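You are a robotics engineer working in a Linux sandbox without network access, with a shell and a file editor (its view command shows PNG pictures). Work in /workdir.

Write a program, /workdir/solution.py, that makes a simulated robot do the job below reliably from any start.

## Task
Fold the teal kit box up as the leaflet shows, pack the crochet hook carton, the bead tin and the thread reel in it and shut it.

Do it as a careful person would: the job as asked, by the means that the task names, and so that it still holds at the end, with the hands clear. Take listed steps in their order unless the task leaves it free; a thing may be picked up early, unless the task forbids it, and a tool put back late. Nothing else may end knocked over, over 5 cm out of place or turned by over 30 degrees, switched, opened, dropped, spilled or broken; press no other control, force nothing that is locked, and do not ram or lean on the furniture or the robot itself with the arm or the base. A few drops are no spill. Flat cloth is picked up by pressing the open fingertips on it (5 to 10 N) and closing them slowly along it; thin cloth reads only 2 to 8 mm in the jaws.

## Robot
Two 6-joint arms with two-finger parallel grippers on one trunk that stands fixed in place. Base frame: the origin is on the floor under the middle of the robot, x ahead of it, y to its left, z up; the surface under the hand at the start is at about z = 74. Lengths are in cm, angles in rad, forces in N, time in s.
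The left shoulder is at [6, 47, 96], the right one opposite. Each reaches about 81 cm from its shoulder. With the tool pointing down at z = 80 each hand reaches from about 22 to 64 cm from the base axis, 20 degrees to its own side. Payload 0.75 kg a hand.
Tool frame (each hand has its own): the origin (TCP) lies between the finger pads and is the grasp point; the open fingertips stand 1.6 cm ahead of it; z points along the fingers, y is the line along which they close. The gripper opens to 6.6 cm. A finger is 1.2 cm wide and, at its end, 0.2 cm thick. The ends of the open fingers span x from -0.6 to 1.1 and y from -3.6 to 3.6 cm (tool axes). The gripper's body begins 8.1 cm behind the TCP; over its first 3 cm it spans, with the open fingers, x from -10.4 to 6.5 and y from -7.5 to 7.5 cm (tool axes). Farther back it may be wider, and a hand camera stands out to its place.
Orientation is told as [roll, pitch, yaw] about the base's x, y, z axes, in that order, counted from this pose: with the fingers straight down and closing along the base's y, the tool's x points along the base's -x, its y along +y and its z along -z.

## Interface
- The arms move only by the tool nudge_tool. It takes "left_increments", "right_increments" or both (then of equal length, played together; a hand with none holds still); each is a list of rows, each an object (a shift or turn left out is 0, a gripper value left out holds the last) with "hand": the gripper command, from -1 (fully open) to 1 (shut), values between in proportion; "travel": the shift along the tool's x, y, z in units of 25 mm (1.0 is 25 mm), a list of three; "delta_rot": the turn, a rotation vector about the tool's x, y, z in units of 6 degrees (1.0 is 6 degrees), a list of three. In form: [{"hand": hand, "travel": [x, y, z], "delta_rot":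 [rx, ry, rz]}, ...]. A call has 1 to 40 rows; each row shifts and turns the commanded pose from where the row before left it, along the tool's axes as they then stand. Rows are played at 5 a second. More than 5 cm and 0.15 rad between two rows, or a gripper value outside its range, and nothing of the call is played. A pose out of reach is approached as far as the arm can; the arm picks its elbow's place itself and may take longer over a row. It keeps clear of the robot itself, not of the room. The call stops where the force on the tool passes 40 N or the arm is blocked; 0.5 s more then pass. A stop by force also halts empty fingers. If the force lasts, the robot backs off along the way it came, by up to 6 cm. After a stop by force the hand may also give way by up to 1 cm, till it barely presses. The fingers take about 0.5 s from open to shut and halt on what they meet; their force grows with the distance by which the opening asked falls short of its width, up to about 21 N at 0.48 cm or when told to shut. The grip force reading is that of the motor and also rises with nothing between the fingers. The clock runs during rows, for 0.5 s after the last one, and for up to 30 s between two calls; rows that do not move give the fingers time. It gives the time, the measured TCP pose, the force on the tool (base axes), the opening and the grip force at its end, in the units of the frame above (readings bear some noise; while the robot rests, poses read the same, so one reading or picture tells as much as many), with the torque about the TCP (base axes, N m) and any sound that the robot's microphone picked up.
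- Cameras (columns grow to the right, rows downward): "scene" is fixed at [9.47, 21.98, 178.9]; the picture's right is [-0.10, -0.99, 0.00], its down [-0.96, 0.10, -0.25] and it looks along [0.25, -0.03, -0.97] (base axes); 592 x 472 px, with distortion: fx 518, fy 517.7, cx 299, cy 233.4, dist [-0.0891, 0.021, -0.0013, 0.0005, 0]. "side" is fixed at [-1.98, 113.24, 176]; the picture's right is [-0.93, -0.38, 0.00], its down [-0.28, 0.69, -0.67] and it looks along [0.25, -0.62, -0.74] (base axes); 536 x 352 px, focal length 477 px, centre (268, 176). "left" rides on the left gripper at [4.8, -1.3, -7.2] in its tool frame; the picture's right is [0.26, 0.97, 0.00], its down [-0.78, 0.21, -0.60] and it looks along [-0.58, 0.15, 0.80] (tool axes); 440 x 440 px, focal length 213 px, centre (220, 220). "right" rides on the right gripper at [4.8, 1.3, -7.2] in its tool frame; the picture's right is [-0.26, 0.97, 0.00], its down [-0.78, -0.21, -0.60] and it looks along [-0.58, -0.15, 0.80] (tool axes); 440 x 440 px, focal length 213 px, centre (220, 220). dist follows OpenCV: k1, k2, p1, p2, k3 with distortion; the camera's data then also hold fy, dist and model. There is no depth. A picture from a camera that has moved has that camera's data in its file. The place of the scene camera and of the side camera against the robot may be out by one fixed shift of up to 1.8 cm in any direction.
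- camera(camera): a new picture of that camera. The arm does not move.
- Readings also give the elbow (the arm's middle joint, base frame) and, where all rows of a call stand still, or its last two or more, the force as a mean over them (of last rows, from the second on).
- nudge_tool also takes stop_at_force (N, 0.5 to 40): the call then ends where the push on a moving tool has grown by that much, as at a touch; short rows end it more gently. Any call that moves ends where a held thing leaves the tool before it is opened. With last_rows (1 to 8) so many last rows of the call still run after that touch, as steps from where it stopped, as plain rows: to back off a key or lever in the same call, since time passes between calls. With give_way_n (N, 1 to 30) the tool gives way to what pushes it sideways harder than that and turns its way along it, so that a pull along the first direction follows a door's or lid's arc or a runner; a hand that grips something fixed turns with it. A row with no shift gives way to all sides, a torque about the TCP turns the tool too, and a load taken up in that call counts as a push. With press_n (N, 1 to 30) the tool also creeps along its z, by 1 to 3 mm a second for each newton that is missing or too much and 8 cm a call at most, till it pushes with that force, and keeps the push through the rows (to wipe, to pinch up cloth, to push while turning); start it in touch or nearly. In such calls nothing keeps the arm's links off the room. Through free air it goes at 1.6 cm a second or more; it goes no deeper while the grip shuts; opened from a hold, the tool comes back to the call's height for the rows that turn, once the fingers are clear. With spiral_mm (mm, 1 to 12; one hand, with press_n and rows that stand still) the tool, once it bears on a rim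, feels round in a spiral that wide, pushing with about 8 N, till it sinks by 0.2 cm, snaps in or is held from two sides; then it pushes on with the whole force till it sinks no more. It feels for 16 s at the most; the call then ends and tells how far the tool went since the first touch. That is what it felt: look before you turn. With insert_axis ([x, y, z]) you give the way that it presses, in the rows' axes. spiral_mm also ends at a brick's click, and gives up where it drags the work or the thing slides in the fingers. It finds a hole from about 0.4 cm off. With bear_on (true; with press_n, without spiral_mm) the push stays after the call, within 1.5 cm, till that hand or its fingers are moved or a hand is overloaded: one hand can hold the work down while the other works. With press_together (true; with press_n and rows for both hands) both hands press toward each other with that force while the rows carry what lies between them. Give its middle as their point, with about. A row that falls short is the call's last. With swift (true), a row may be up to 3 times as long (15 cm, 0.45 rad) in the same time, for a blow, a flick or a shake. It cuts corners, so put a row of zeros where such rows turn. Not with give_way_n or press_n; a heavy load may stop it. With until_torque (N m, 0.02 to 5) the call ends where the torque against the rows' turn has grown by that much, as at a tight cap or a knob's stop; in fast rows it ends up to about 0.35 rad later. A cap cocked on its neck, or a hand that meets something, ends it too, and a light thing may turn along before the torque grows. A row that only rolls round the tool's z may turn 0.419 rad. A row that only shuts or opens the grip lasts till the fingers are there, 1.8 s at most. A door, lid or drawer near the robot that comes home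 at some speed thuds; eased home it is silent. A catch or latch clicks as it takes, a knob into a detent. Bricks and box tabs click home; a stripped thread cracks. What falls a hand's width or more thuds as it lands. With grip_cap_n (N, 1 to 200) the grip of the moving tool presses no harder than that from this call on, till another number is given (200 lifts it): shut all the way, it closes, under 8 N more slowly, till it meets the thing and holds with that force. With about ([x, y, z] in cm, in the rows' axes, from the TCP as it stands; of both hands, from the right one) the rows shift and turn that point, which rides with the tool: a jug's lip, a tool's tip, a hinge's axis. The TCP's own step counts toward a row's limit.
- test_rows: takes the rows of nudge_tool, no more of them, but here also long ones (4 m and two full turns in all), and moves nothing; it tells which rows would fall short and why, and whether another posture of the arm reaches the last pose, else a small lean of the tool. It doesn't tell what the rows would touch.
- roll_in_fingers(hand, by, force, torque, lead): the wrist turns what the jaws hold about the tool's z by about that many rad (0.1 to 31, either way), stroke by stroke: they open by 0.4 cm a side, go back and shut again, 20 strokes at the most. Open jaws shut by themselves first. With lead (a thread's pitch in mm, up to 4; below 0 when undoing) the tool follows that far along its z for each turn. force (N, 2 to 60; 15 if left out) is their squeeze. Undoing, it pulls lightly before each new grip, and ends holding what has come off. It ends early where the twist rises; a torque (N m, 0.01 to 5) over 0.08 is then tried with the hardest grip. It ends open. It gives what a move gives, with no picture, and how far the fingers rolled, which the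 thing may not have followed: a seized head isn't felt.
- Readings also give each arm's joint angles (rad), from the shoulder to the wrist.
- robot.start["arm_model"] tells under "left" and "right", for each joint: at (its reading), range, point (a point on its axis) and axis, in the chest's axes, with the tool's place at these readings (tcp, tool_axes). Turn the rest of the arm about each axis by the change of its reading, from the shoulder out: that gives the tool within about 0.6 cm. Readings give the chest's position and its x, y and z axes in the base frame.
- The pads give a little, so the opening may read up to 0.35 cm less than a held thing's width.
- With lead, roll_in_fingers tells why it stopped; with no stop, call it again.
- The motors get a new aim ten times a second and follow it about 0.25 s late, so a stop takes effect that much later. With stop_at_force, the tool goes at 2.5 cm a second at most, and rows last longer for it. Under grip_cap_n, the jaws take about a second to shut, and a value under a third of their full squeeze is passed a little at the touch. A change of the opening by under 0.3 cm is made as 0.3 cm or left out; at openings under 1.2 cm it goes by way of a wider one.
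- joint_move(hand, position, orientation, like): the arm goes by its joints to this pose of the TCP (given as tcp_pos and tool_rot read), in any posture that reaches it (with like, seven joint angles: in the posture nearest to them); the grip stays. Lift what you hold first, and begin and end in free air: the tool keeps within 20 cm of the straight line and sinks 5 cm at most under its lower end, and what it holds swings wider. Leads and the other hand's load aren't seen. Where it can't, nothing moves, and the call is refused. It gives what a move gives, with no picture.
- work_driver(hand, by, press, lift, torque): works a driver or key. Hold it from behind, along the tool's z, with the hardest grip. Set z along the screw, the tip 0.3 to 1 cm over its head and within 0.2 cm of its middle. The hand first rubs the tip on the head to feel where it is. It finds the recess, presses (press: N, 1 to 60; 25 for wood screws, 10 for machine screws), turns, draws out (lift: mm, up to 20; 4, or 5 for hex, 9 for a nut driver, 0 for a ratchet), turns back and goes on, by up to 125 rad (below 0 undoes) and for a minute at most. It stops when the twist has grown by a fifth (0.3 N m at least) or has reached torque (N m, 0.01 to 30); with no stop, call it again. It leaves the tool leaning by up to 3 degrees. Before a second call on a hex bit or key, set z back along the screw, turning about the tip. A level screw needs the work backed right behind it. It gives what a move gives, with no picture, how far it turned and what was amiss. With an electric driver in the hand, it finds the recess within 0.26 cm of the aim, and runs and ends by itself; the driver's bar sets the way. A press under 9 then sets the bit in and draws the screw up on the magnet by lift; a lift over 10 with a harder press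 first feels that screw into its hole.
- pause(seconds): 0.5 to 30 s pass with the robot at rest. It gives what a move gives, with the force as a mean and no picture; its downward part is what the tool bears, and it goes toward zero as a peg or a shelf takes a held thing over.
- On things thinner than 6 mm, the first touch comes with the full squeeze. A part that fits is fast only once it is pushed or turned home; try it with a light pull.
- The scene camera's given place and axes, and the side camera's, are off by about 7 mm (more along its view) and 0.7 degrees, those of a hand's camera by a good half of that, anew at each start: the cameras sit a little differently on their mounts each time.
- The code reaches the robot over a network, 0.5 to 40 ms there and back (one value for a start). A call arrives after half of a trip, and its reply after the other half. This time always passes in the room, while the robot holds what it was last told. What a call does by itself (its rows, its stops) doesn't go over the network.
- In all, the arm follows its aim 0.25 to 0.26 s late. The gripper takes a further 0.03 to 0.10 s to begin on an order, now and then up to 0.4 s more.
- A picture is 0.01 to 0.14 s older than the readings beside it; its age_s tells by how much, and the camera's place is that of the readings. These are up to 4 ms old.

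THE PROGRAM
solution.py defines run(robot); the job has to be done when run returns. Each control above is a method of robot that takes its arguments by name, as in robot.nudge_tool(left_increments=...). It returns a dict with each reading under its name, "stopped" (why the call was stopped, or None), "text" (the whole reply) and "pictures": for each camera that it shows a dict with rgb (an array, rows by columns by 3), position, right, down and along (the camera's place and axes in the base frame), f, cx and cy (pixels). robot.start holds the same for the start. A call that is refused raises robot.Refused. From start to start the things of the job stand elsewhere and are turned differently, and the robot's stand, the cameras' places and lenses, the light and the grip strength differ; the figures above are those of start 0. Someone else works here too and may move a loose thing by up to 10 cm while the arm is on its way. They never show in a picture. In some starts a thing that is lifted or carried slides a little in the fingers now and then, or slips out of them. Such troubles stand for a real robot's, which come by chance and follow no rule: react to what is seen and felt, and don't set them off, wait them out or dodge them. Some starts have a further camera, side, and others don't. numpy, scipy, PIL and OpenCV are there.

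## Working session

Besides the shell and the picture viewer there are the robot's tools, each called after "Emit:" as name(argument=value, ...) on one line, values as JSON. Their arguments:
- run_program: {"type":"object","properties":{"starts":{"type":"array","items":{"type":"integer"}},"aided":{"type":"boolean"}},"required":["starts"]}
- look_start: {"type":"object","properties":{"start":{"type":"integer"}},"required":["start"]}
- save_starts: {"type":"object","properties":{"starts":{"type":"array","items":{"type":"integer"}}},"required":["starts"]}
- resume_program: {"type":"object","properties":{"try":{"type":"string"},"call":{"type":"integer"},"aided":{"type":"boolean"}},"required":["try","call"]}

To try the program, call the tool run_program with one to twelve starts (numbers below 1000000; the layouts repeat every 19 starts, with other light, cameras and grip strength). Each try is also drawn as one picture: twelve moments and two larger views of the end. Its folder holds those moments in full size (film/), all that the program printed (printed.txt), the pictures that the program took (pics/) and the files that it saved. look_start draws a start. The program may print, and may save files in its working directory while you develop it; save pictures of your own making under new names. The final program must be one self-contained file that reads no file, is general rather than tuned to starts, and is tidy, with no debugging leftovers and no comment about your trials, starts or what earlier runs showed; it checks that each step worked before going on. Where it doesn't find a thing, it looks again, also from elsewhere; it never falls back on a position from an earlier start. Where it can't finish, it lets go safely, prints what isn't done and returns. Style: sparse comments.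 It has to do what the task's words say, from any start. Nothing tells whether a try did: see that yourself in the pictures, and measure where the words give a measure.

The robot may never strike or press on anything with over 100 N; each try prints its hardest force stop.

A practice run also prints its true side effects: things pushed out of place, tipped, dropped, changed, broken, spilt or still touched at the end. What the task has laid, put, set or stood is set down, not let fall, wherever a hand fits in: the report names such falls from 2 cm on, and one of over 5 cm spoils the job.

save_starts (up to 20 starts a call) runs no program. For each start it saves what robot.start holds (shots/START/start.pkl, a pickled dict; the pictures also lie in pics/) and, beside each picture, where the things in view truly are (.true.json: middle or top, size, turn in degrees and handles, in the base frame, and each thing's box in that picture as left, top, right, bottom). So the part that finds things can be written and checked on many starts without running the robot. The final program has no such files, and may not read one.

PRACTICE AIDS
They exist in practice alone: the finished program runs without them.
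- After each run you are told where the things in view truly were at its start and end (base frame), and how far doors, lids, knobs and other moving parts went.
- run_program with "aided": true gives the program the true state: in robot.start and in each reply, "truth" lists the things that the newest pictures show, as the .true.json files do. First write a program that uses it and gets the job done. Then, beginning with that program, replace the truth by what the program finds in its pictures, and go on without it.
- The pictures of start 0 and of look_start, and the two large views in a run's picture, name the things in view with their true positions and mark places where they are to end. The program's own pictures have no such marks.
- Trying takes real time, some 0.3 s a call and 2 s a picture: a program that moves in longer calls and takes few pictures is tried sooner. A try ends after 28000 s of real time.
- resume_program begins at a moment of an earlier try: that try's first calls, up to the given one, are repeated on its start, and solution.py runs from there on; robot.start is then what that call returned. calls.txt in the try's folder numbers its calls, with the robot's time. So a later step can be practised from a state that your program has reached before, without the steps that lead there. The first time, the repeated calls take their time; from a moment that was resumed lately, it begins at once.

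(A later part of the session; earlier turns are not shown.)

```bash
cd /workdir && cat src/e_hands.py; cat dev.py; cat mk.py
```

```text
# ---------------------------------------------------------------- moving the arms

def tool_axes(angles):
    return Rotation.from_euler('xyz', angles).as_matrix() @ np.diag([-1.0, 1, -1])


def pieces(start, end, step, turn):
    return int(np.ceil(max(1e-3, np.linalg.norm(end.p - start.p) / step, np.linalg.norm(end.force - start.force) / 4,
                           np.degrees(np.linalg.norm(turn_of(start.R.T @ end.R))) / turn) - 1e-6))


def blend(start, end, share):
    return Way(start.p + (end.p - start.p) * share, start.R @ turned(turn_of(start.R.T @ end.R) * share),
               start.gap if end.gap is None else end.gap, start.force + (end.force - start.force) * share)


def in_steps(starts, ways, step, turn):
    """Cuts the hands' ways into equally many short steps."""
    paths = {hand: [starts[hand]] for hand in ways}
    for k in range(max(map(len, ways.values()))):
        legs = {hand: (paths[hand][-1], way[min(k, len(way) - 1)]) for hand, way in ways.items()}
        n = max(pieces(*leg, step, turn) for leg in legs.values())
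        for hand, leg in legs.items():
            paths[hand] += [blend(*leg, (i + 1) / n) for i in range(n)]
    return {hand: path[1:] for hand, path in paths.items()}


def row(start, end):
    values = {'travel': (start.R.T @ (end.p - start.p) / 2.5).tolist(),
              'delta_rot': (np.degrees(turn_of(start.R.T @ end.R)) / 6).tolist()}
    return values if end.gap is None else {**values, 'hand': float(np.clip(1 - 2 * end.gap / OPEN, -1, 1))}


def raised(hand, way, height):
    """The waypoint lifted to a height over the table and drawn in to where the arm reaches."""
    p = vec(*way.p[:2], max(way.p[2], TABLE + height))
    while np.linalg.norm(p - TOOL * way.R[:, 2] - SHOULDER[hand]) > 58:
        p = p + .5 * unit((SHOULDER[hand] - p + TOOL * way.R[:, 2]) * FLAT)
    return Way(p, way.R, way.gap)


def swing(hand, start, end):
    """A straight way on which the wrist turns joint by joint, so never through a limit."""
    first, last = inverse(hand, start.p, start.R), inverse(hand, end.p, end.R)
    if first is None or last is None:
        raise Setback(f'a place is beyond the {hand} arm')
    n = int(np.abs(last - first).max() / .3) + 1
    return [Way(start.p + (end.p - start.p) * k / n, forward(hand, first + (last - first) * k / n)[1], end.gap)
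            for k in range(1, n + 1)]


def arm_balls(pose, elbow, hand):
    """Balls that cover an arm, as (centre, radius)."""
    gripper = [(.3, y, z, r) for y, z, r in ((-3.6, .3, 1.8), (0, 0, 2), (3.6, .3, 1.8), (-4, -3.5, 2.9), (0, -4, 3), (4, -3.5, 2.9),
                                           (-5.8, -8, 3.3), (0, -8.5, 5), (5.8, -8, 3.3), (0, -13, 5.2), (0, -17, 5.2))]
    balls = [(pose.p + pose.R @ ball[:3], ball[3]) for ball in gripper + [(-7.5, 0, -11.5, 4.5), (5, 0, -8, 3.2)]]
    links = np.vstack([np.linspace(pose.p - TOOL * pose.R[:, 2], elbow, 8), np.linspace(elbow, SHOULDER[hand], 6)])
    return balls + list(zip(links, np.linspace(5, 8, len(links))))


class Hands:
    """Moves the hands through true poses, allowing for the joints' offsets, friction and give."""

    def __init__(self, robot, tracker):
        self.robot, self.tracker, self.reading = robot, tracker, robot.start
        self.command, self.aim, self.load, self.lag = {}, {}, {}, {}
        self.pressing, self.clear, self.heard = {}, {}, ''
        for hand in SHOULDER:
            self.resync(hand)

    def read(self, hand):
        return Way(vec(*self.reading[hand + '_tcp_pos']), tool_axes(self.reading[hand + '_tool_rot']))

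    def joints(self, hand):
        return inverse(hand, *self.read(hand)[:2])

    def pose(self, hand):
        return Way(*forward(hand, self.joints(hand) + self.tracker.offsets(hand)))

    def tip(self, hand, y=0.0, x=.25):
        pose = self.pose(hand)
        return pose.p + pose.R @ vec(x, y, 1.6)

    def gap(self, hand):
        return self.reading[hand + '_finger_gap']

    def resync(self, hand):
        self.command[hand], self.aim[hand] = self.read(hand), self.pose(hand)
        self.load[hand], self.lag[hand] = self.joints(hand), np.zeros(6)

    def trim(self, hand):
        """Corrects the record of the command, which every stop upsets, by where the free hand has come to rest."""
        pose, aim, command = self.pose(hand), self.aim[hand], self.command[hand]
        self.command[hand] = Way(command.p + pose.p - aim.p, pose.R @ aim.R.T @ command.R)

    def commanded(self, hand, way):
        """The pose to command next so that the hand arrives at a waypoint."""
        q = inverse(hand, way.p, way.R)
        if q is None or q[1] > 1.23 or not .1 < q[4] < 2.2 or abs(q[5]) > 3.05:
            raise Setback(f'a place is beyond the {hand} arm')
        q = q - self.tracker.offsets(hand)
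        load = q + wind_up(hand, q, way.force)
        self.lag[hand] = np.clip(self.lag[hand] - 8 * wrap(load - self.load[hand]), *friction_band(q))
        self.load[hand] = load
        return Way(*forward(hand, load - self.lag[hand]), way.gap)

    def play(self, paths, options):
        """Plays the steps. Returns the number of the step at which the robot stopped, or None."""
        rows, owners, commands = {hand: [] for hand in paths}, [], dict(self.command)
        for k in range(len(next(iter(paths.values())))):
            aims = {hand: [self.commanded(hand, path[k])] for hand, path in paths.items()}
            for hand, steps in in_steps(commands, aims, 4.9, 8.3).items():
                rows[hand] += [row(a, b) for a, b in zip([commands[hand]] + steps, steps)]
                commands[hand] = steps[-1]._replace(gap=None)
            owners += [k] * len(steps)
        for first in range(0, len(owners), 40):
            calls = {hand + '_increments': its[first:first + 40] for hand, its in rows.items()}
            self.reading = self.robot.nudge_tool(**calls, **options)
            text = self.reading['text']
            self.heard += ' '.join(re.findall(r'heard: (.*)', text))
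            stop = re.search(r'stopped in row (\d+)', text) or re.search(r'out of reach.*?row (\d+)', text)
            if stop or self.reading['stopped']:
                for hand in SHOULDER if self.reading['stopped'] else paths:
                    self.resync(hand)
                return owners[min(first + int(stop[1] if stop else 1), len(owners)) - 1]
        self.command = commands
        self.aim.update({hand: path[-1]._replace(gap=None) for hand, path in paths.items()})
        return None

    def go(self, ways, step=2.0, turn=4.6, cap=None, tries=3):
        """Moves each hand along its way, and takes the way up again after a stop. Returns whether it got to the end."""
        options = {} if cap is None else {'grip_cap_n': cap}
        for hand, way in ways.items():
            self.pressing.pop(hand, None)
            if way[-1].force.any():
                self.pressing[hand] = way[-1]
        for _ in range(tries):
            slack = {hand: [way] for hand, way in self.pressing.items() if not self.aim[hand].force.any()}
            paths = in_steps(self.aim, {**slack, **ways}, step, turn)
            stop = self.play(paths, options)
            if stop is None:
                return True
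            ways, options = {hand: paths[hand][stop:] for hand in ways}, {}
        return False

    def move(self, hand, *way, **options):
        return self.go({hand: way}, **options)

    def approach(self, hand, *way, cap=None, tries=2):
        """Moves quickly through free air."""
        if not self.move(hand, *way, way[-1], step=4, turn=7.4, cap=cap, tries=tries):
            raise Setback(f'the {hand} arm was held up')
        self.trim(hand)

    def travel(self, hand, *way, height=8):
        """Goes to a way's start over the top of everything on the table, and then along it."""
        height = max(height, self.tracker.corners()[..., 2].max() + 4.5)
        start, end = raised(hand, self.aim[hand], height), raised(hand, way[0], height)
        self.approach(hand, start, *swing(hand, start, end), *way, cap=200)

    def park(self, hand, pose):
        if pieces(self.aim[hand], pose, 2.5, 8) > 1 or self.gap(hand) < OPEN - .5:
            self.travel(hand, pose, height=14)

    def stow(self, hand):
        p = SHOULDER[hand] * (0, .95, 0) + vec(29, 0, 98)
        self.park(hand, Way(p, leaning(hand, p, 0), OPEN))

    def picture(self, camera):
        data = self.robot.camera(camera=camera)['pictures'][camera]
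        picture = Picture(camera, data, self.joints(camera) if camera in SHOULDER else None)
        for hand in SHOULDER:
            if hand != camera:
                picture.hide(arm_balls(self.pose(hand), vec(*self.reading[hand + '_elbow']), hand))
            elif self.gap(hand) > OPEN - .5:
                picture.known *= self.clear.get(hand, 1)
        return picture


class Crease:
    """A fold line as one hand works on it. Places are (out, h): across the line and up from the table."""

    def __init__(self, hand, origin, outward, pitch=0, sign=None):
        self.hand, self.origin, self.outward, self.pitch = hand, origin, outward, pitch
        along = cross(UP, outward)
        self.along = along * np.sign(along @ (SHOULDER[hand] - origin))
        self.sign = sign or np.sign(cross(UP, origin - SHOULDER[hand]) @ outward)
        self.corner = .25 if not pitch else .8 if self.axes(0)[2, 0] < 0 else -.3

    def axes(self, roll):
        """Tool axes with the jaws across the line and the hand rolled inward."""
        body = cos(self.pitch) * (UP * cos(roll) - self.outward * sin(roll)) + sin(self.pitch) * self.along
        return frame(-body, self.sign * (self.outward * cos(roll) + UP * sin(roll)))

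    def middle(self, place, roll, gap=None, force=(0, 0), y=0.0):
        return tip_at(self.origin + self.outward * place[0] + UP * place[1], self.axes(roll), gap,
                      self.outward * force[0] + UP * force[1], self.sign * y, self.corner)

    def inner(self, place, roll, span, force=(0, 0), squeeze=0.0):
        return self.middle(place, roll, span - squeeze, force, -span / 2)

    def outer(self, place, roll, span):
        return self.middle(place, roll, span, y=span / 2)

    def tip(self, hands, side):
        """Where the inner (-1) or the outer (1) fingertip is."""
        offset = hands.tip(self.hand, side * self.sign * hands.gap(self.hand) / 2, self.corner) - self.origin
        return vec(offset @ self.outward, offset[2])

    def roll(self, hands):
        return np.degrees(np.arcsin(self.sign * hands.pose(self.hand).R[2, 1]))


# ================================================================ dev layer
import pickle, traceback, glob, time
DEV = dict(resume=None, first=0, last=99, verbose=0)
#OPTS
NAMES={'left side':'near side','right side':'far side','left front ear':'near front ear','right front ear':'far front ear','left back ear':'near back ear','right back ear':'far back ear','front wall':'front','wall top':'top','inner wall':'inner','back wall':'back','lid':'lid','lid flap':'flap','left lid wing':'near wing','right lid wing':'far wing','crochet hook carton':'carton','bead tin':'tin','thread reel':'reel','box':'box'}
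def short(k): return {'flap':'fl','front':'fw','back':'bw','inner':'iw'}.get(k) or ''.join(w[0] for w in k.split())
class Spy:
    def __init__(s,robot): s.r=robot; s.start=robot.start; s.Refused=robot.Refused; s.n=0; s.log=[]; s.T={}; s.text=[]; s.job=None; s.tag=''; s.misses=[]; s.looks=[]; s.bias=np.zeros(3); s.take(robot.start)
    def take(s,r):
        for t in r.get('truth') or []:
            k=t['name'].replace('teal kit box ','').replace('teal kit ','')
            if k in NAMES: s.T[NAMES[k]]=dict(t,n=s.n)
        e=dict(r,n=s.n,tag=s.tag); e.pop('pictures',None); s.log.append(e)
    def say(s,*a): s.text.append('%3d '%s.n+' '.join(map(str,a)))
    def angles(s,fresh=False):
        if 'box' not in s.T: return ''
        b=s.T['box']; return ' '.join('%s=%.0f'%(short(k),s.T[k]['now']) for k in FOLDS if k in s.T and abs(s.T[k]['now'])>.5 and (not fresh or s.T[k]['n']==s.n))+' box %s %s t%s'%(b['centre'],b['yaw'],b['tilt'])
    def nudge_tool(s,**k):
        s.n+=1
        try: r=s.r.nudge_tool(**k)
        except s.Refused as e: s.say('REFUSED',e); raise
        s.take(r); H=s.job.hands; keep=H.reading; H.reading=r; out=''
        for a in SHOULDER:
            if a+'_increments' in k:
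                tip=about(UP,-s.job.box['yaw'])@(H.tip(a)-s.job.box.point(0,0)); out+=' %s%d (%.2f %.2f %.2f) g%.2f/%.0f F%s'%(a[0].upper(),len(k[a+'_increments']),*tip,r[a+'_finger_gap'],r[a+'_gripper_force'],np.round(r[a+'_contact_force']).astype(int).tolist())
        H.reading=keep
        extra=[l[:110] for l in r['text'].split('\n') if not l.startswith(('left_','right_','chest','time_s','left joints','right joints','stops so far'))]
        s.say('  .',s.tag,out,s.angles(1),*(['>>']+extra if extra else [])); return r
    def camera(s,camera):
        s.n+=1; r=s.r.camera(camera=camera); s.take(r)
        s.log[-1].update(camera=camera,data={k:v for k,v in r['pictures'][camera].items() if k!='rgb'},state=s.job.box.state.copy(),balls=[b for a in SHOULDER if a!=camera for b in arm_balls(s.job.hands.pose(a),vec(*s.job.hands.reading[a+'_elbow']),a)],open=camera in SHOULDER and s.job.hands.gap(camera)>6.1,joints=s.job.hands.joints(camera) if camera in SHOULDER else None); return r
    def pause(s,seconds): s.n+=1; r=s.r.pause(seconds=seconds); s.take(r); return r
def traced(cls,name):
    f=getattr(cls,name)
    def g(self,*a,**k):
        old=SPY.tag; SPY.tag=name
        if name not in ('travel','stow'): SPY.say(name,*[np.round(x,1).tolist() if isinstance(x,np.ndarray) else x for x in a if isinstance(x,(str,int,float,np.ndarray,Spot))])
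        try: return f(self,*a,**k)
        except Setback as e:
            if not getattr(e,'said',0): SPY.say('SETBACK',name,e); e.said=1; SPY.trouble.append('%d %s: %s'%(SPY.n,name,e))
            raise
        finally: SPY.tag=old
    setattr(cls,name,g)
for c,names in ((Hands,'travel'),(Bench,'slide_box carry find_things drag_blank'),(Folder,'lever_up overbend twist_ear roll_front_over press_home sweep_ear bear_on_front hold_down bring_lid_over tuck_flap')):
    for n in names.split():
        if hasattr(c,n): traced(c,n)
_observe=Tracker.observe; _misfit=Fit.misfit; _trim=Hands.trim
def misfit(self): SPY.quality=q=_misfit(self); return q
def trim(self,hand):
    p,a=self.pose(hand),self.aim[hand]; e=p.p-a.p; r=np.degrees(np.linalg.norm(turn_of(p.R@a.R.T))); SPY.misses.append((SPY.n,hand,*e,r))
    if np.linalg.norm(e)>.6 or r>1.5: SPY.say('  MISS',hand,e.round(2),'%.1f'%r)
    _trim(self,hand)
def observe(self,*pictures):
    loose=[k for k in FOLDS if self.spread(k)>1.8]; SPY.quality=(9,9,9); before=self.state.copy(),self.P.copy(); ok=_observe(self,*pictures); T=SPY.T; e=''; fix=[]
    SPY.looks.append(dict(n=SPY.n,before=before,ok=ok,pictures=[p.number for p in pictures]))
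    if 'box' in T:
        true=vec(*T['box']['centre'][:2],T['box']['yaw']); d=self.state[:3]-true
        if self.P[-1,-1]>0: SPY.bias=d*(1,1,0)
        d=d-SPY.bias; e='d(%.2f %.2f %.1f) '%tuple(d)
        if self.P[-1,-1]==0 and DEV.get('net'):
            if np.hypot(*d[:2])>.7 or abs(d[2])>2.5: fix.append('pose')
            fix+=[k for k in FOLDS if k in T and T[k]['n']>SPY.n-4 and self.spread(k)<4.5 and abs(T[k]['now']-self[k])>(16 if 'ear' in k or k in('top','inner') else 9)]
    SPY.say('  SEE' if ok else '  BLIND',''.join(p.camera[0] for p in pictures),'q%.2f %.2f %.0f'%tuple(SPY.quality),'(%.1f %.1f %.0f)'%(self['x'],self['y'],self['yaw']),e+' '.join('%s %.0f~%.0f%s'%(short(k),self[k],self.spread(k),'[%.0f]'%T[k]['now'] if k in T else '') for k in loose),'NET '+' '.join(map(short,fix)) if fix and ok else '')
    if fix and ok:
        SPY.trouble.append('%d net %s'%(SPY.n,','.join(map(short,fix))))
        for k,v in zip(('x','y','yaw'),true+SPY.bias): self.expect(k,v,.2)
        for k in fix:
            if k!='pose': self.expect(k,T[k]['now'],1)
    return ok
_picture=Hands.picture
def picture(self,camera): p=_picture(self,camera); p.number=SPY.n; return p
Tracker.observe,Fit.misfit,Hands.trim,Hands.picture=observe,misfit,trim,picture
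_note=Bench.note_things
def note(self,picture,names=KINDS,*a):
    shown=_note(self,picture,names,*a); SPY.say('  THINGS',picture.camera[0],*['%s %s h%.0f %s'%(n,self.things[n].xy.round(1),self.things[n].heading,(self.things[n].xy-SPY.T[n]['centre'][:2]).round(1) if n in SPY.T else '') if n in shown else n+' UNSEEN' for n in names]); return shown
Bench.note_things=note
_attempt=Job.attempt
def attempt(self,step):
    k=[s for _,s in self.STEPS].index(step); H=self.hands; H.robot=None
    SPY.marks[k]=SPY.n,pickle.dumps((self.box.state,self.box.P,self.box.mounts,{n:tuple(s) for n,s in self.things.items()},{a:tuple(w) for a,w in H.command.items()},{a:tuple(w) for a,w in H.aim.items()},H.load,H.lag,H.clear,{k:v for k,v in H.reading.items() if k!='pictures'},SPY.T,SPY.bias)); H.robot=SPY
    if k>DEV['last']: raise KeyboardInterrupt
    SPY.say('==',k,self.STEPS[k][0]); n=SPY.n
    try: return _attempt(self,step)
    finally: SPY.say('-- calls',SPY.n-n,SPY.angles()); SPY.summary.append('%d@%d'%(k,n))
Job.attempt=attempt
def run(robot):
    global SPY
    SPY=Spy(robot); SPY.marks={}; SPY.summary=[]; SPY.trouble=[]; job=SPY.job=Job.__new__(Job); t0=time.time()
    if DEV['resume']:
        H=job.hands=Hands.__new__(Hands); B=job.box=Tracker(); H.robot,H.tracker,H.pressing,H.heard=SPY,B,{},''
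        SPY.n,blob=pickle.load(open(glob.glob('/workdir/runs/%s/marks.pkl'%DEV['resume'])[0],'rb'))[DEV['first']]
        B.state,B.P,B.mounts,things,cmd,aim,H.load,H.lag,H.clear,H.reading,SPY.T,SPY.bias=pickle.loads(blob)
        job.things={n:Spot(*s) for n,s in things.items()}; H.command={a:Way(*w) for a,w in cmd.items()}; H.aim={a:Way(*w) for a,w in aim.items()}
    else: job.__init__(SPY)
    try: job.work(DEV['first'])
    except KeyboardInterrupt: pass
    except Exception: print(traceback.format_exc()[-900:])
    finally:
        open('trace.txt','w').write('\n'.join(SPY.text)+'\n'); pickle.dump(SPY.log,open('log.pkl','wb')); pickle.dump(SPY.marks,open('marks.pkl','wb')); pickle.dump((SPY.looks,SPY.misses),open('looks.pkl','wb'))
        print(' '.join(SPY.summary),'calls',SPY.n,'%.0fs'%(time.time()-t0)); print('; '.join(SPY.trouble)[:500]); print(SPY.angles())
#!/usr/bin/env python3
"""./mk.py final | ./mk.py [last=K] [resume=RUN first=K] [extra=file.py]"""
import sys,glob,pickle
src=''.join(open(f).read().rstrip('\n')+'\n\n\n' for f in sorted(glob.glob('/workdir/src/[a-z]_*.py'))).rstrip('\n')+'\n'
if sys.argv[1:]!=['final']:
    o=dict(a.split('=') for a in sys.argv[1:]); extra=open(o.pop('extra')).read() if 'extra' in o else ''
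    o={k:int(v) if v.isdigit() and k!='resume' else v for k,v in o.items()}
    src+=open('/workdir/dev.py').read().replace('#OPTS','DEV.update(%r)'%o)+extra
    if 'resume' in o: print('resume at call',pickle.load(open(glob.glob('/workdir/runs/%s/marks.pkl'%o['resume'])[0],'rb'))[o['first']][0])
compile(src,'solution.py','exec'); open('/workdir/solution.py','w').write(src); print(src.count('\n'),'lines')
```

```bash
cd /workdir && cat src/a_geom.py src/d_items.py
```

```text
"""Folds the teal kit box, packs the carton, the tin and the reel in it and shuts it.

Lengths are in cm, forces in N, joint angles in rad and all other angles in degrees.
Box axes: u runs from the near side to the far side, v from the front wall to the lid, h up from the table.
"""
import re
from collections import namedtuple
from functools import lru_cache

import cv2
import numpy as np
from scipy.spatial.transform import Rotation

TABLE = 74.0
UP = np.array([0.0, 0.0, 1.0])
FLAT = np.array([1.0, 1.0, 0.0])


class Setback(Exception):
    """A step did not go as planned and may be tried again."""


class Failure(Exception):
    """The job cannot be finished."""


def vec(*values):
    return np.array(values, float)


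def unit(v):
    return np.asarray(v, float) / np.linalg.norm(v)


def cos(deg):
    return np.cos(np.radians(deg))


def sin(deg):
    return np.sin(np.radians(deg))


def polar(deg):
    return vec(cos(deg), sin(deg))


def wrap(rad):
    return (rad + np.pi) % (2 * np.pi) - np.pi


def cross(a, b):
    return vec(a[1] * b[2] - a[2] * b[1], a[2] * b[0] - a[0] * b[2], a[0] * b[1] - a[1] * b[0])


def turned(rotvec):
    return cv2.Rodrigues(np.asarray(rotvec, float))[0]


def turn_of(R):
    return Rotation.from_matrix(R).as_rotvec()


def about(axis, deg):
    return turned(np.radians(deg) * np.asarray(axis, float))


def frame(z, y):
    z = unit(z)
    y = unit(y - z * (y @ z))
    return np.column_stack([cross(y, z), y, z])


# ---------------------------------------------------------------- arm kinematics

SHOULDER = {'left': vec(6, 47, 96), 'right': vec(6, -47, 96)}
UPPER_ARM, FOREARM, TOOL, ELBOW_CRANK = 30.594, 30.0, 20.0, np.arctan2(6, 30)
STIFFNESS = vec(90, 265, 227, 12, 37, 10)
OPEN = 6.6


def forearm_axes(waist, slope):
    out = vec(np.cos(waist), np.sin(waist), 0)
    side = vec(-out[1], out[0], 0)
    along = out * np.cos(slope) + UP * np.sin(slope)
    return out, side, along, cross(side, along)


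def forward(hand, q):
    lift = np.pi / 2 - q[1] - ELBOW_CRANK
    out, side, along, down = forearm_axes(q[0], lift - q[2])
    wrist = SHOULDER[hand] + UPPER_ARM * (out * np.cos(lift) + UP * np.sin(lift)) + FOREARM * along
    z = along * np.cos(q[4]) + np.sin(q[4]) * (down * np.cos(q[3]) + side * np.sin(q[3]))
    hinge = unit(cross(along, z))
    return wrist + TOOL * z, frame(z, hinge * np.cos(q[5]) + cross(z, hinge) * np.sin(q[5]))


def inverse(hand, p, R):
    """Joint angles for a TCP pose, or None beyond the arm's length."""
    z, y = R[:, 2], R[:, 1]
    w = p - TOOL * z - SHOULDER[hand]
    d = np.linalg.norm(w)
    if not 5 < d < UPPER_ARM + FOREARM - .05:
        return None
    waist = np.arctan2(w[1], w[0])
    lift = np.arcsin(w[2] / d) + np.arccos((UPPER_ARM ** 2 + d * d - FOREARM ** 2) / (2 * UPPER_ARM * d))
    elbow = np.arccos((d * d - UPPER_ARM ** 2 - FOREARM ** 2) / (2 * UPPER_ARM * FOREARM))
    _, side, along, down = forearm_axes(waist, lift - elbow)
    hinge = unit(cross(along, z))
    return vec(waist, np.pi / 2 - lift - ELBOW_CRANK, elbow, np.arctan2(z @ side, z @ down),
               np.arccos(np.clip(z @ along, -1, 1)), np.arctan2(cross(hinge, y) @ z, hinge @ y))


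def margin(hand, way):
    """How far the poses keep from the arm's limits, roughly in cm; below 0 they come close to one."""
    worst = 9.0
    for p, R, *_ in way:
        q = inverse(hand, p, R)
        if q is None:
            return -9.0
        reach = np.linalg.norm(p - TOOL * R[:, 2] - SHOULDER[hand])
        worst = min(worst, 57.3 - reach, 10 * (q[4] - .3), 10 * (2.05 - q[4]), 10 * (2.85 - abs(q[5])),
                    20 * (1.14 - q[1]))
    return worst


def friction_band(q):
    """Least and most by which weight and friction leave each joint off its command."""
    lift = np.pi / 2 - q[1] - ELBOW_CRANK
    slope = lift - q[2]
    hand = np.cos(slope) * np.cos(q[4]) + np.sin(slope) * np.sin(q[4]) * np.cos(q[3])
    shoulder = np.cos(lift) + .6 * np.cos(slope) + .15 * hand
    elbow = np.cos(slope) + .25 * hand
    return (vec(-.002, -.0267 + .0136 * shoulder, -.0173 + .0105 * elbow, -.004, -.0055, -.004),
            vec(.004, -.0007 + .0257 * shoulder, .0032 + .0063 * elbow, .004, .0047, .004))


def wind_up(hand, q, force):
    """By how much to command each joint too far so that the tool pushes with this force."""
    if not force.any():
        return np.zeros(6)
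    p = forward(hand, q)[0]
    return vec(*[(forward(hand, q + d)[0] - p) @ force * 100 for d in np.eye(6) * 1e-4]) / STIFFNESS


# A waypoint: TCP pose, jaw opening (None keeps it) and the force to push with.
Way = namedtuple('Way', 'p R gap force', defaults=(None, np.zeros(3)))


def tip_at(point, R, gap=None, force=0, y=0.0, x=.25):
    """The waypoint that brings the point (x, y) of the fingertips' plane to a place."""
    return Way(point - R @ vec(x, y, 1.6), R, gap, force + np.zeros(3))


def shifted(way, by):
    return way._replace(p=way.p + by)


def leaning(hand, point, lean, spin=0, bearing=0):
    """A tool orientation whose fingers point away from the shoulder by the angle lean."""
    out = about(UP, bearing) @ unit((point - SHOULDER[hand]) * FLAT)
    return frame(out * sin(lean) - UP * cos(lean), cross(UP, out)) @ about(UP, spin)


# ---------------------------------------------------------------- the things to pack

# hues and size of the coloured part seen from above, its height, and the thing's length and width
Kind = namedtuple('Kind', 'hues size level length width')
KINDS = {'tin': Kind((318, 356), (4.3, 4.3), 1.8, 4.9, 4.9),
         'reel': Kind((250, 295), (2.7, 2.7), 1.8, 4.2, 4.2),
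         'carton': Kind((38, 66), (14.3, 3.3), .85, 14, 2.6)}
Spot = namedtuple('Spot', 'xy heading')


def sightings(name, picture, eye):
    """Patches of the thing's colour and size that stand out from their ground, as (misfit, spot), best first."""
    kind, plan, found = KINDS[name], Plan((14, -46), (76, 60), 6), []
    hsv = cv2.cvtColor(np.float32(cv2.GaussianBlur(picture.rgb, (0, 0), .6)), cv2.COLOR_RGB2HSV)

    def coloured(least, slack):
        image = cv2.inRange(hsv, (kind.hues[0] - slack, least, 35), (kind.hues[1] + slack, 1, 255))
        return np.uint8(plan.of(picture, image, *eye, kind.level) > 127)

    for least in (.23, .38):
        faint, patches = coloured(.65 * least, 10), cv2.morphologyEx(coloured(least, 0), cv2.MORPH_CLOSE, disc(7))
        for contour in cv2.findContours(patches, cv2.RETR_EXTERNAL, cv2.CHAIN_APPROX_NONE)[0]:
            points = np.float32(contour[:, 0, ::-1] / plan.per_cm + plan.low)
            middle, sides, heading = cv2.minAreaRect(points)
            if min(sides) < 1.2 or cv2.contourArea(points) < .55 * np.prod(sides):
                continue
            misfit = np.hypot(*np.log((np.sort(sides)[::-1] + .2) / kind.size) * (1, .4 if name == 'carton' else 1))
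            rim, inside = (cv2.drawContours(np.zeros_like(faint), [contour], 0, 1, width) for width in (20, -1))
            if misfit < .45 and faint[(rim > 0) & (cv2.dilate(inside, disc(11)) == 0)].mean() < .35:
                found.append((misfit, Spot(vec(*middle), heading + 90 * (sides[1] > sides[0]))))
    return sorted(found, key=lambda sighting: sighting[0])


def spine(name, spot):
    """Points along a thing's middle, half its width from its outline."""
    reach = (KINDS[name].length - KINDS[name].width) / 2
    return spot.xy + np.outer(np.linspace(-reach, reach, int(reach) + 1), polar(spot.heading))


def room(points, name, spot):
    """The least distance from points on the table to a thing."""
    return np.linalg.norm(points[:, None] - spine(name, spot), axis=2).min() - KINDS[name].width / 2


def grip_axes(heading, tilt):
    """Tool axes with level jaws that close across the heading."""
    return about(UP, heading) @ frame(vec(sin(tilt), 0, -cos(tilt)), vec(0, 1, 0))


def hand_points(gap):
    """Points on the outside of the fingers and on the underside of the gripper, in tool axes."""
    points = [(.25 + a * wide, side * (gap / 2 + b * thick), z) for side in (-1, 1) for a in (-1, 0, 1) for b in (0, 1)
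              for z, wide, thick in ((1.6, .6, .2), (0, 1.2, .9), (-1.6, 1.8, 1.6), (-3.4, 2.5, 2.3))]
    for xs, ys, z in (((-2.8, 2.3), (-7.7, -4, 0, 4, 7.7), -7), ((-10.5, -8, -5.5), (-2.3, 0, 2.3), -9.6), ((4.4, 6.6), (-2.3, 0, 2.3), -6.4)):
        points += [(x, y, z) for x in xs for y in ys]
    return np.array(points)


class Relief(Plan):
    """How high the box, the other things and the robot's platform stand, with a narrow and with a wide berth."""

    def __init__(self, box, others):
        super().__init__(per_cm=4)
        heights = np.float32(25 * (self.xy[..., 0] < 19.3))
        shapes = [(box.point(0, 0)[:2] + corners[:, :2] @ about(UP, box['yaw'])[:2, :2].T, corners[:, 2].max(), .3)
                  for corners in box.corners() if corners[:, 2].max() > 1]
        shapes += [(spine(name, spot)[[0, -1]], 1.9, KINDS[name].width) for name, spot in others]
        for points, height, width in sorted(shapes, key=lambda shape: shape[1]):
            cells = self.cells(points)[:, ::-1].copy()
            cv2.fillConvexPoly(heights, cells, height)
            cv2.polylines(heights, [cells], True, height, int(width * self.per_cm))
        self.layers = [cv2.dilate(heights, disc(size)) for size in (3, 9)]

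    def crowding(self, points):
        cells, h = tuple(self.cells(points[:, :2]).T), points[:, 2] - TABLE
        return sum(weight * ((layer[cells] > 0) & (h < layer[cells] + more)).any()
                   for layer, more, weight in zip(self.layers, (0, .8), (1.5, .4)))


def grips(hand, name, here, there, relief):
    """How well a hand can take a thing here and set it down there, and its axes for both."""
    def rate(spot, R):
        ways = [tip_at(vec(*spot.xy, TABLE + h), R) for h in (.5, 7)]
        points = ways[0].p + hand_points(KINDS[name].width + (1.7 if spot is here else 1)) @ R.T
        return min(margin(hand, ways), .5) - relief.crowding(points) + .05 * R[:, 0] @ unit((SHOULDER[hand] - ways[0].p) * FLAT)

    def best(spot, tilt):
        headings = spot.heading + np.arange(0, 360, 180 if name == 'carton' else 22.5)
        return max(((rate(spot, R), R) for R in (grip_axes(h, tilt) for h in headings)), key=lambda pair: pair[0])

    options = []
    for tilt in (0, 10, -10, 20, -20, 30, -30, 40):
        taking, setting = best(here, tilt), best(there, tilt)
        options.append((taking[0] + setting[0] - 1 - .008 * abs(tilt), taking[1], setting[1]))
    return max(options, key=lambda option: option[0])
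```

```bash
cd /workdir && cat src/b_model.py src/c_track.py
```

```text
# ---------------------------------------------------------------- the blank and how it looks

CARD = .15
Panel = namedtuple('Panel', 'parent hinge outward outline')


def blank():
    def panel(parent, hinge, outward, outline):
        return Panel(parent, vec(*hinge, 0), vec(*outward, 0), np.array(outline, float))

    def strip(parent, start, half):
        return panel(parent, (0, start), (0, np.sign(start)), half + [(-u, v) for u, v in half[::-1]])

    panels = {'base': strip(None, 0, [(8.6, -8.45), (8.6, 8.45)]),
              'front': strip('base', -8.45, [(8.6, -13.86), (8.6, -8.45)]),
              'top': strip('front', -13.86, [(8.6, -14.35), (8.6, -13.86)]),
              'inner': strip('top', -14.35, [(8.2, -19.6), (8.2, -14.35)]),
              'back': strip('base', 8.45, [(8.6, 8.45), (8.6, 13.85)]),
              'lid': strip('back', 13.85, [(8.25, 13.85), (8.25, 30.1)]),
              'flap': strip('lid', 30.1, [(7.8, 30.1), (7.8, 33), (6.6, 34.75)])}
    side = [(8.6, -8.22), (14, -8.22), (14, 8.22), (8.6, 8.22)]
    ear = [(8.75, 8.22), (14, 8.22), (14, 12.9), (12.8, 14.1), (8.75, 14.1)]
    wing = [(8.25, 14.3), (9.55, 14.75), (10.95, 15.85), (12.05, 17.55), (12.95, 19.75), (12.95, 28.15), (8.25, 29.7)]
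    for s, name in ((-1, 'near'), (1, 'far')):
        panels[name + ' side'] = panel('base', (8.6 * s, 0), (s, 0), np.array(side) * (s, 1))
        panels[name + ' wing'] = panel('lid', (8.25 * s, 0), (s, 0), np.array(wing) * (s, 1))
        for t, end in ((-1, ' front ear'), (1, ' back ear')):
            panels[name + end] = panel(name + ' side', (0, 8.22 * t), (0, t), np.array(ear) * (s, t))
    return panels


PANELS = blank()
FOLDS = [name for name in PANELS if name != 'base']


def cut_edges(name):
    """The free edges of a panel in short pieces: start, end and outward normal."""
    outline = PANELS[name].outline
    neighbours = [np.float32(p.outline) for n, p in PANELS.items() if n == PANELS[name].parent or p.parent == name]
    pieces = []
    for p, q in zip(outline, np.roll(outline, -1, 0)):
        normal = unit([q[1] - p[1], p[0] - q[0]])
        normal *= np.sign(normal @ (p - outline.mean(0)))
        ends = np.linspace(p, q, int(np.linalg.norm(q - p) / 1.5) + 2)
        for a, b in zip(ends, ends[1:]):
            beyond = tuple(map(float, (a + b) / 2 + .03 * normal))
            if all(cv2.pointPolygonTest(other, beyond, False) <= 0 for other in neighbours):
                pieces.append([a, b, normal])
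    return np.array(pieces).reshape(-1, 3, 2)


OUTLINES = np.array([np.pad(p.outline, ((0, 7 - len(p.outline)), (0, 0)), 'edge') for p in PANELS.values()])
CUTS = np.concatenate([cut_edges(name) for name in PANELS])
CUT_PANELS = np.concatenate([[n] * len(cut_edges(name)) for n, name in enumerate(PANELS)]).astype(int)


@lru_cache(4)
def folded(angles):
    """The panels' corners and normals and the cut edges in the box's axes, for a tuple of the folds' angles."""
    frames = {'base': (np.eye(3), vec(0, 0, .09))}
    for name, angle in zip(FOLDS, angles):
        panel = PANELS[name]
        R, t = frames[panel.parent]
        S = about(cross(panel.outward, UP), angle)
        frames[name] = R @ S, t + R @ (panel.hinge - S @ panel.hinge)
    R, t = map(np.array, zip(*frames.values()))
    axes = R.transpose(0, 2, 1)
    cuts = CUTS @ axes[CUT_PANELS, :2]
    return OUTLINES @ axes[:, :2] + t[:, None], axes[:, 2], cuts[:, :2] + t[CUT_PANELS, None], cuts[:, 2]


def in_front(polygon, near=1.5):
    if polygon[:, 2].min() >= near:
        return polygon
    kept = []
    for p, q in zip(polygon, np.roll(polygon, -1, 0)):
        if p[2] >= near:
            kept.append(p)
        if (p[2] >= near) != (q[2] >= near):
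            kept.append(p + (q - p) * (near - p[2]) / (q[2] - p[2]))
    return np.array(kept)


def disc(size):
    return cv2.getStructuringElement(cv2.MORPH_ELLIPSE, (size, size))


def shrunk(image, k):
    return cv2.resize(image, None, fx=1 / k, fy=1 / k, interpolation=cv2.INTER_AREA)


class Picture:
    """An undistorted picture, with where it is teal and where the robot does not hide the view."""

    def __init__(self, camera, data, joints=None):
        self.camera, self.joints, self.levels = camera, joints, {}
        self.K = np.array([[data['f'], 0, data['cx'] - .5], [0, data.get('fy', data['f']), data['cy'] - .5], [0, 0, 1]])
        self.rgb = data['rgb'] if data.get('dist') is None else cv2.undistort(data['rgb'], self.K, vec(*data['dist']))
        self.place = vec(*data['position'])
        self.axes = np.array([data['right'], data['down'], data['along']], float)
        r, g, b = cv2.split(np.float32(self.rgb))
        self.teal = np.clip(((np.minimum(g, 1.15 * b) - r) / (g + r + 12) - .06) / .22, 0, 1)
        level = np.median(g[self.teal > .9]) if (self.teal > .9).sum() > 500 else 150
        dark = cv2.GaussianBlur(np.float32(self.rgb.max(2)), (0, 0), .8) < .42 * level
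        dark &= cv2.GaussianBlur(self.teal, (0, 0), 1) < .6
        self.known = 1 - np.float32(cv2.dilate(cv2.morphologyEx(np.uint8(dark), cv2.MORPH_OPEN, disc(7)), disc(7)))

    def pixels(self, points):
        """Projects points given in the camera's axes."""
        return points[..., :2] / points[..., 2:] * np.diag(self.K)[:2] + self.K[:2, 2]

    def hide(self, balls):
        for centre, radius in balls:
            point = self.axes @ (centre - self.place)
            if point[2] > 2 * radius:
                size = self.K[0, 0] * radius * np.linalg.norm(point) / point[2] ** 2
                cv2.circle(self.known, np.int32(self.pixels(point)).tolist(), int(size) + 2, 0, -1)

    def cover(self, polygon):
        polygon = in_front(polygon)
        if len(polygon):
            cv2.fillConvexPoly(self.known, np.int32(self.pixels(polygon)), 0)

    def render(self, R, t, angles, k=1):
        """Where the card would show teal, k times smaller, if (R, t) led from the box's axes to the camera's."""
        size = np.array(self.teal.shape) // k
        image = np.zeros(4 * size, np.uint8)

        def corners(points):
            return np.int32(np.round(((self.pixels(points) + .5) * 4 / k - .5) * 16))

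        faces, normals, cuts, outward = (part @ R.T for part in folded(tuple(angles)))
        faces, cuts = faces + t, cuts + t
        heights = (faces[:, 0] * normals).sum(1)
        for face in faces - (CARD / 2 * np.sign(heights)[:, None] * normals)[:, None]:
            face = in_front(face)
            if len(face):
                cv2.fillConvexPoly(image, corners(face), 255, 8, 4)
        middles = cuts.mean(1)
        part = heights[:, None] / (normals @ middles.T + 1e-9)
        sides = np.cross(faces, np.roll(faces, -1, 1)) @ middles.T
        hidden = (part > 0) & ((1 - part) * middles[:, 2] > .05) & ((sides >= 0).all(1) | (sides <= 0).all(1))
        seen = ((outward * middles).sum(1) < 0) & (cuts[..., 2].min(1) > 1.5) & ~hidden.any(0)
        half = CARD / 2 * normals[CUT_PANELS, None]
        cv2.fillPoly(image, list(corners(np.hstack([cuts + half, cuts[:, ::-1] - half])[seen])), 0, 8, 4)
        return np.float32(shrunk(image, 4)) / 255

    def residual(self, R, t, angles, k):
        model = self.render(R, t, angles, k)
        if k not in self.levels:
            teal, known = (shrunk(image[:k * model.shape[0], :k * model.shape[1]], k)
                           for image in (self.teal * self.known, self.known))
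            self.levels[k] = teal / (known + 1e-6), known ** 3 * k ** 1.25 / 4
        teal, weight = self.levels[k]
        return cv2.GaussianBlur((model - teal) * weight, (5, 5), .9).ravel()

    def misfit(self, model):
        """The share of the model that is not teal, and the share of its fringe that is."""
        inside = model * self.known
        core = np.uint8(model > .5)
        fringe = (cv2.dilate(core, disc(15)) - cv2.dilate(core, disc(5))) * self.known
        return ((inside * (self.teal < .3)).sum() / (inside.sum() + 300),
                (fringe * (self.teal > .7)).sum() / (fringe.sum() + 300))


class Plan:
    """A top view of the table as a raster."""

    def __init__(self, low=(10, -55), high=(80, 80), per_cm=2):
        self.low, self.per_cm = vec(*low), per_cm
        self.xy = np.stack(np.meshgrid(*[np.arange(a, b, 1 / per_cm) for a, b in zip(low, high)], indexing='ij'), -1)

    def of(self, picture, image, place, axes, height=0.0):
        points = (np.dstack([self.xy, np.full(self.xy.shape[:2], TABLE + height)]) - place) @ axes.T
        uv = np.float32(np.where(points[..., 2:] > 1, picture.pixels(points), -9))
        return cv2.remap(image, uv[..., 0], uv[..., 1], cv2.INTER_LINEAR)

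    def cells(self, xy):
        return np.clip(np.int32(np.round((xy - self.low) * self.per_cm)), 0, np.array(self.xy.shape[:2]) - 1)

    def distances(self, areas):
        """How far each cell is from the nearest of the areas, each the hull of some points."""
        free = np.ones(self.xy.shape[:2], np.uint8)
        for area in areas:
            cv2.fillConvexPoly(free, cv2.convexHull(self.cells(area)[:, ::-1].copy()), 0)
        return cv2.distanceTransform(free, cv2.DIST_L2, 5) / self.per_cm


# ---------------------------------------------------------------- tracking the box and the arms' errors

class Fit:
    """Matches the box to several pictures at once.

    It varies z: for each picture a shift and a turn of the box before the camera, and then the loose folds.
    """

    def __init__(self, tracker, pictures):
        self.tracker, self.pictures, self.first_fold = tracker, pictures, 6 * len(pictures)
        self.loose = [tracker.index[name][0] for name in FOLDS if tracker.spread(name) > 1.8]
        self.sights = [tracker.sight(picture, tracker.state) for picture in pictures]
        self.pivots = [vec(0, 0, np.clip(t[2], 12, 200)) for _, t in self.sights]
        self.prior = self.linearised(tracker.state)[2]
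        self.precision, self.z = np.linalg.inv(self.prior), np.zeros(len(self.prior))

    def coordinates(self, state):
        parts = []
        for picture, (R0, t0), pivot in zip(self.pictures, self.sights, self.pivots):
            R, t = self.tracker.sight(picture, state)
            S = R @ R0.T
            parts += [t - pivot - S @ (t0 - pivot), np.degrees(turn_of(S))]
        return np.concatenate(parts + [(state - self.tracker.state)[self.loose]])

    def linearised(self, state):
        """z at a state, its derivative by the state, and its covariance with the play in the arms."""
        here = self.coordinates(state)
        H = np.column_stack([self.coordinates(state + d) - here for d in np.eye(len(state)) * .01]) / .01
        return here, H, H @ (self.tracker.P + np.diag(self.tracker.play ** 2)) @ H.T

    def view(self, n, z):
        (R, t), pivot, shift, S = self.sights[n], self.pivots[n], z[6 * n:][:3], turned(np.radians(z[6 * n + 3:][:3]))
        state = self.tracker.state.copy()
        state[self.loose] += z[self.first_fold:]
        return S @ R, S @ (t - pivot) + pivot + shift, self.tracker.angles(state)

    def residual(self, n, z, level):
        picture = self.pictures[n]
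        return picture.residual(*self.view(n, z), level if picture.camera in SHOULDER else max(level // 2, 2))

    def cost(self, z, level):
        return z @ self.precision @ z + sum(np.square(self.residual(n, z, level)).sum() for n in range(len(self.pictures)))

    def descend(self, level, rounds):
        """Gauss-Newton on pictures that are level times smaller. Returns the information that they hold."""
        cost, unit_steps = self.cost(self.z, level), np.eye(len(self.z))
        for _ in range(rounds):
            information, slope = np.zeros_like(self.prior), self.precision @ self.z
            for n, picture in enumerate(self.pictures):
                own = np.r_[6 * n:6 * n + 6, self.first_fold:len(self.z)]
                cm = .35 * level * self.pivots[n][2] / picture.K[0, 0]
                steps = np.minimum(cm * np.r_[1, 1, 2, 5, 5, 3, [10] * len(self.loose)], 6)
                J = np.stack([self.residual(n, self.z + d, level) - self.residual(n, self.z - d, level)
                              for d in steps[:, None] * unit_steps[own]]) / np.float32(2 * steps[:, None])
                information[np.ix_(own, own)] += J @ J.T
                slope[own] += J @ self.residual(n, self.z, level)
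            start, before, dz = self.z, cost, -np.linalg.solve(information + self.precision, slope)
            for stride in (.3, 1, 2, 4):
                trial = self.cost(start + stride * dz, level)
                if trial >= cost:
                    break
                self.z, cost = start + stride * dz, trial
            if before - cost < .5:
                break
        return information

    def scan(self, level):
        """Tries each fold that is little known at all of its likely angles."""
        for i in range(self.first_fold, len(self.z)):
            reach = 2.5 * np.sqrt(self.prior[i, i])
            if reach > 10:
                trials = np.tile(self.z, (2 * int(reach / 4) + 2, 1))
                trials[1:, i] = np.linspace(-reach, reach, len(trials) - 1)
                self.z = min(trials, key=lambda z: self.cost(z, level))

    def solve(self):
        blur = min(4 * np.sqrt(np.trace(self.prior[6 * n:, 6 * n:][:2, :2])) * picture.K[0, 0] / self.pivots[n][2]
                   for n, picture in enumerate(self.pictures))
        for level in (32, 16):
            if 3 * level < blur:
                self.descend(level, 5)
        for level in (8, 4):
            self.scan(level)
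            self.descend(level, 7)
        return self.descend(2, 4)

    def misfit(self):
        """The worst shares of missing and of surplus teal, and how unlikely z is."""
        shares = [picture.misfit(picture.render(*self.view(n, self.z))) for n, picture in enumerate(self.pictures)]
        return np.r_[np.max(shares, 0), self.z @ self.precision @ self.z]


class Tracker:
    """A Kalman filter over the box's pose, its folds, the joints' offsets and the cameras' mounts."""

    # for each unknown, its spread at the start and its play from picture to picture
    UNKNOWNS = {'x': ([9], [0]), 'y': ([9], [0]), 'yaw': ([30], [0]), **{name: ([.05], [0]) for name in FOLDS},
                'scene': ([1.2] * 3 + [.7] * 3, [.07] * 3 + [.03] * 3),
                **{hand: ([1.2, 1.2, 1.2, 3.5, 2.5, 2.5, .4, .4, .5, .3, .3, .3],
                          [.1, .1, .1, .3, .25, .25, .06, .06, .06, .1, .1, .1]) for hand in SHOULDER}}

    def __init__(self):
        self.spreads, self.play = (np.concatenate(part) for part in zip(*self.UNKNOWNS.values()))
        owners = np.array([name for name, (spreads, _) in self.UNKNOWNS.items() for _ in spreads])
        self.index = {name: np.flatnonzero(owners == name) for name in self.UNKNOWNS}
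        self.mounts = {}
        self.restart((0, 0))

    def restart(self, centre):
        self.P = np.diag(self.spreads ** 2)
        self.state = np.r_[centre, np.zeros(len(self.P) - 2)]

    def __getitem__(self, name):
        return float(self.state[self.index[name][0]])

    def spread(self, name):
        return float(np.sqrt(self.P[self.index[name][0], self.index[name][0]]))

    def expect(self, name, value, spread):
        i = self.index[name][0]
        self.state[i], self.P[i], self.P[:, i] = value, 0, 0
        self.P[i, i] = spread ** 2

    def guess(self, values):
        for name, (value, spread) in values.items():
            self.expect(name, value, spread)

    def loosen(self, name, spread):
        self.expect(name, self[name], np.hypot(self.spread(name), spread))

    def jostle(self, shift=1.1, turn=2.5):
        for name, spread in (('x', shift), ('y', shift), ('yaw', turn)):
            self.loosen(name, spread)

    def doubt(self):
        self.jostle(2, 6)
        for name in FOLDS:
            if abs(self[name]) > 3:
                self.loosen(name, 10)

    def settle(self, camera):
        """Takes a camera's calibration as final."""
        self.P[self.index[camera]], self.P[:, self.index[camera]] = 0, 0

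    def offsets(self, hand):
        return np.radians(self.state[self.index[hand][:6]])

    @staticmethod
    def angles(state):
        return tuple(state[3:3 + len(FOLDS)])

    def corners(self):
        return folded(self.angles(self.state))[0]

    def direction(self, u, v, h=0.0):
        return about(UP, self['yaw']) @ vec(u, v, h)

    def point(self, u, v, h=0.0):
        return vec(self['x'], self['y'], TABLE) + self.direction(u, v, h)

    def eye(self, picture, state=None):
        """The camera's true place and axes."""
        error = (self.state if state is None else state)[self.index[picture.camera]]
        place, axes = picture.place + error[-6:-3], picture.axes
        if picture.camera in SHOULDER:
            p, R = forward(picture.camera, picture.joints + np.radians(error[:6]))
            place, axes = self.mounts[picture.camera]
            place, axes = p + R @ (place + error[-6:-3]), axes @ R.T
        return place, turned(np.radians(error[-3:])) @ axes

    def sight(self, picture, state):
        """Rotation and shift from the box's axes to the camera's."""
        place, axes = self.eye(picture, state)
        return axes @ about(UP, state[2]), axes @ (vec(state[0], state[1], TABLE) - place)

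    def expected(self, picture):
        return picture.render(*self.sight(picture, self.state), self.angles(self.state))

    def fit_fingertips(self, hand, pictures):
        """Corrects a hand camera's mount by where it sees the open fingertips."""
        gray = np.float32(np.percentile([p.rgb.max(2) for p in pictures], 70, axis=0))
        rows = self.index[hand][6:]

        def pixel(point, error):
            place, axes = self.mounts[hand]
            return pictures[0].pixels(turned(np.radians(error[3:])) @ axes @ (point - place - error[:3]))

        for side in (-1, 1):
            tip, error = vec(.25, 3.46 * side, 1.6), self.state[rows]
            expected = pixel(tip, error)
            along = unit(expected - pixel(vec(.25, 3.9 * side, -.5), error))
            corner = np.int32(expected) - 45
            patch = cv2.resize(gray[corner[1]:corner[1] + 90, corner[0]:corner[0] + 90], None, fx=3, fy=3)
            dark, light = np.percentile(patch, [8, 60])
            _, labels, stats, _ = cv2.connectedComponentsWithStats(np.uint8(patch <= dark + .4 * (light - dark)))
            finger = (np.argwhere(labels == 1 + stats[1:, 4].argmax())[:, ::-1] + .5) / 3 - .5 + corner
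            seen = np.mean([finger[(finger @ about(UP, a)[:2, :2] @ along).argmax()] for a in (-42, 42)], 0)
            H = np.zeros((2, len(self.state)))
            H[:, rows] = np.column_stack([pixel(tip, error + d) - expected for d in np.eye(6) * .01]) / .01
            inverse_spread = np.linalg.inv(H @ self.P @ H.T + np.eye(2))
            if (seen - expected) @ inverse_spread @ (seen - expected) < 16:
                gain = self.P @ H.T @ inverse_spread
                self.state += gain @ (seen - expected)
                self.P -= gain @ H @ self.P

    def screen(self, picture):
        """Leaves out of a picture what the robot's platform covers and the print on the lid."""
        place, axes = self.eye(picture)
        picture.cover((np.array([(-30, -70, 77), (20.5, -70, 77), (20.5, 70, 77), (-30, 70, 77)]) - place) @ axes.T)
        R, t = self.sight(picture, self.state)
        lid, normal = (part[list(PANELS).index('lid')] @ R.T for part in folded(self.angles(self.state))[:2])
        if normal @ (lid[0] + t) > 0:
            picture.cover(.84 * lid[:4] + .16 * lid[:4].mean(0) + t)

    def observe(self, *pictures):
        """Fits the box to pictures of one moment, each from another camera. Returns whether it fitted."""
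        for picture in pictures:
            self.screen(picture)
        pictures = [picture for picture in pictures if (self.expected(picture) * picture.known).sum() > 1500]
        if not pictures:
            return False
        fit = Fit(self, pictures)
        information = fit.solve()
        if (fit.misfit() > (.2, .15, 35 + 10 * len(pictures))).any():
            return False
        state = self.state
        for _ in range(3):
            here, H, prior = fit.linearised(state)
            gain, precision = self.P @ H.T, np.linalg.inv(prior)
            state = self.state + gain @ precision @ (fit.z - here + H @ (state - self.state))
        self.state = state
        self.P -= gain @ (precision - precision @ np.linalg.inv(precision + information) @ precision) @ gain.T
        self.P = (self.P + self.P.T) / 2
        return True

    def search(self, picture, turns):
        """Moves the estimate to where the box's outline, turned by one of the turns, matches a picture best."""
        plan = Plan()
        eye = self.eye(picture)
        found = plan.of(picture, (1.4 * picture.teal - .4) * picture.known, *eye)
        shape = plan.of(picture, self.expected(picture), *eye)
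        centre = ((vec(self['x'], self['y']) - plan.low) * plan.per_cm)[::-1]
        best = None
        for turn in turns:
            warp = cv2.getRotationMatrix2D(tuple(centre), turn, 1)
            warp[:, 2] += 80 - centre
            score = cv2.filter2D(found, -1, cv2.warpAffine(shape, warp, (161, 161)), borderType=cv2.BORDER_CONSTANT)
            if best is None or score.max() > best[0]:
                best = score.max(), plan.xy[np.unravel_index(score.argmax(), score.shape)], turn
        _, (x, y), turn = best
        self.guess({'x': (x, 2), 'y': (y, 2), 'yaw': (self['yaw'] + turn, 4)})
```

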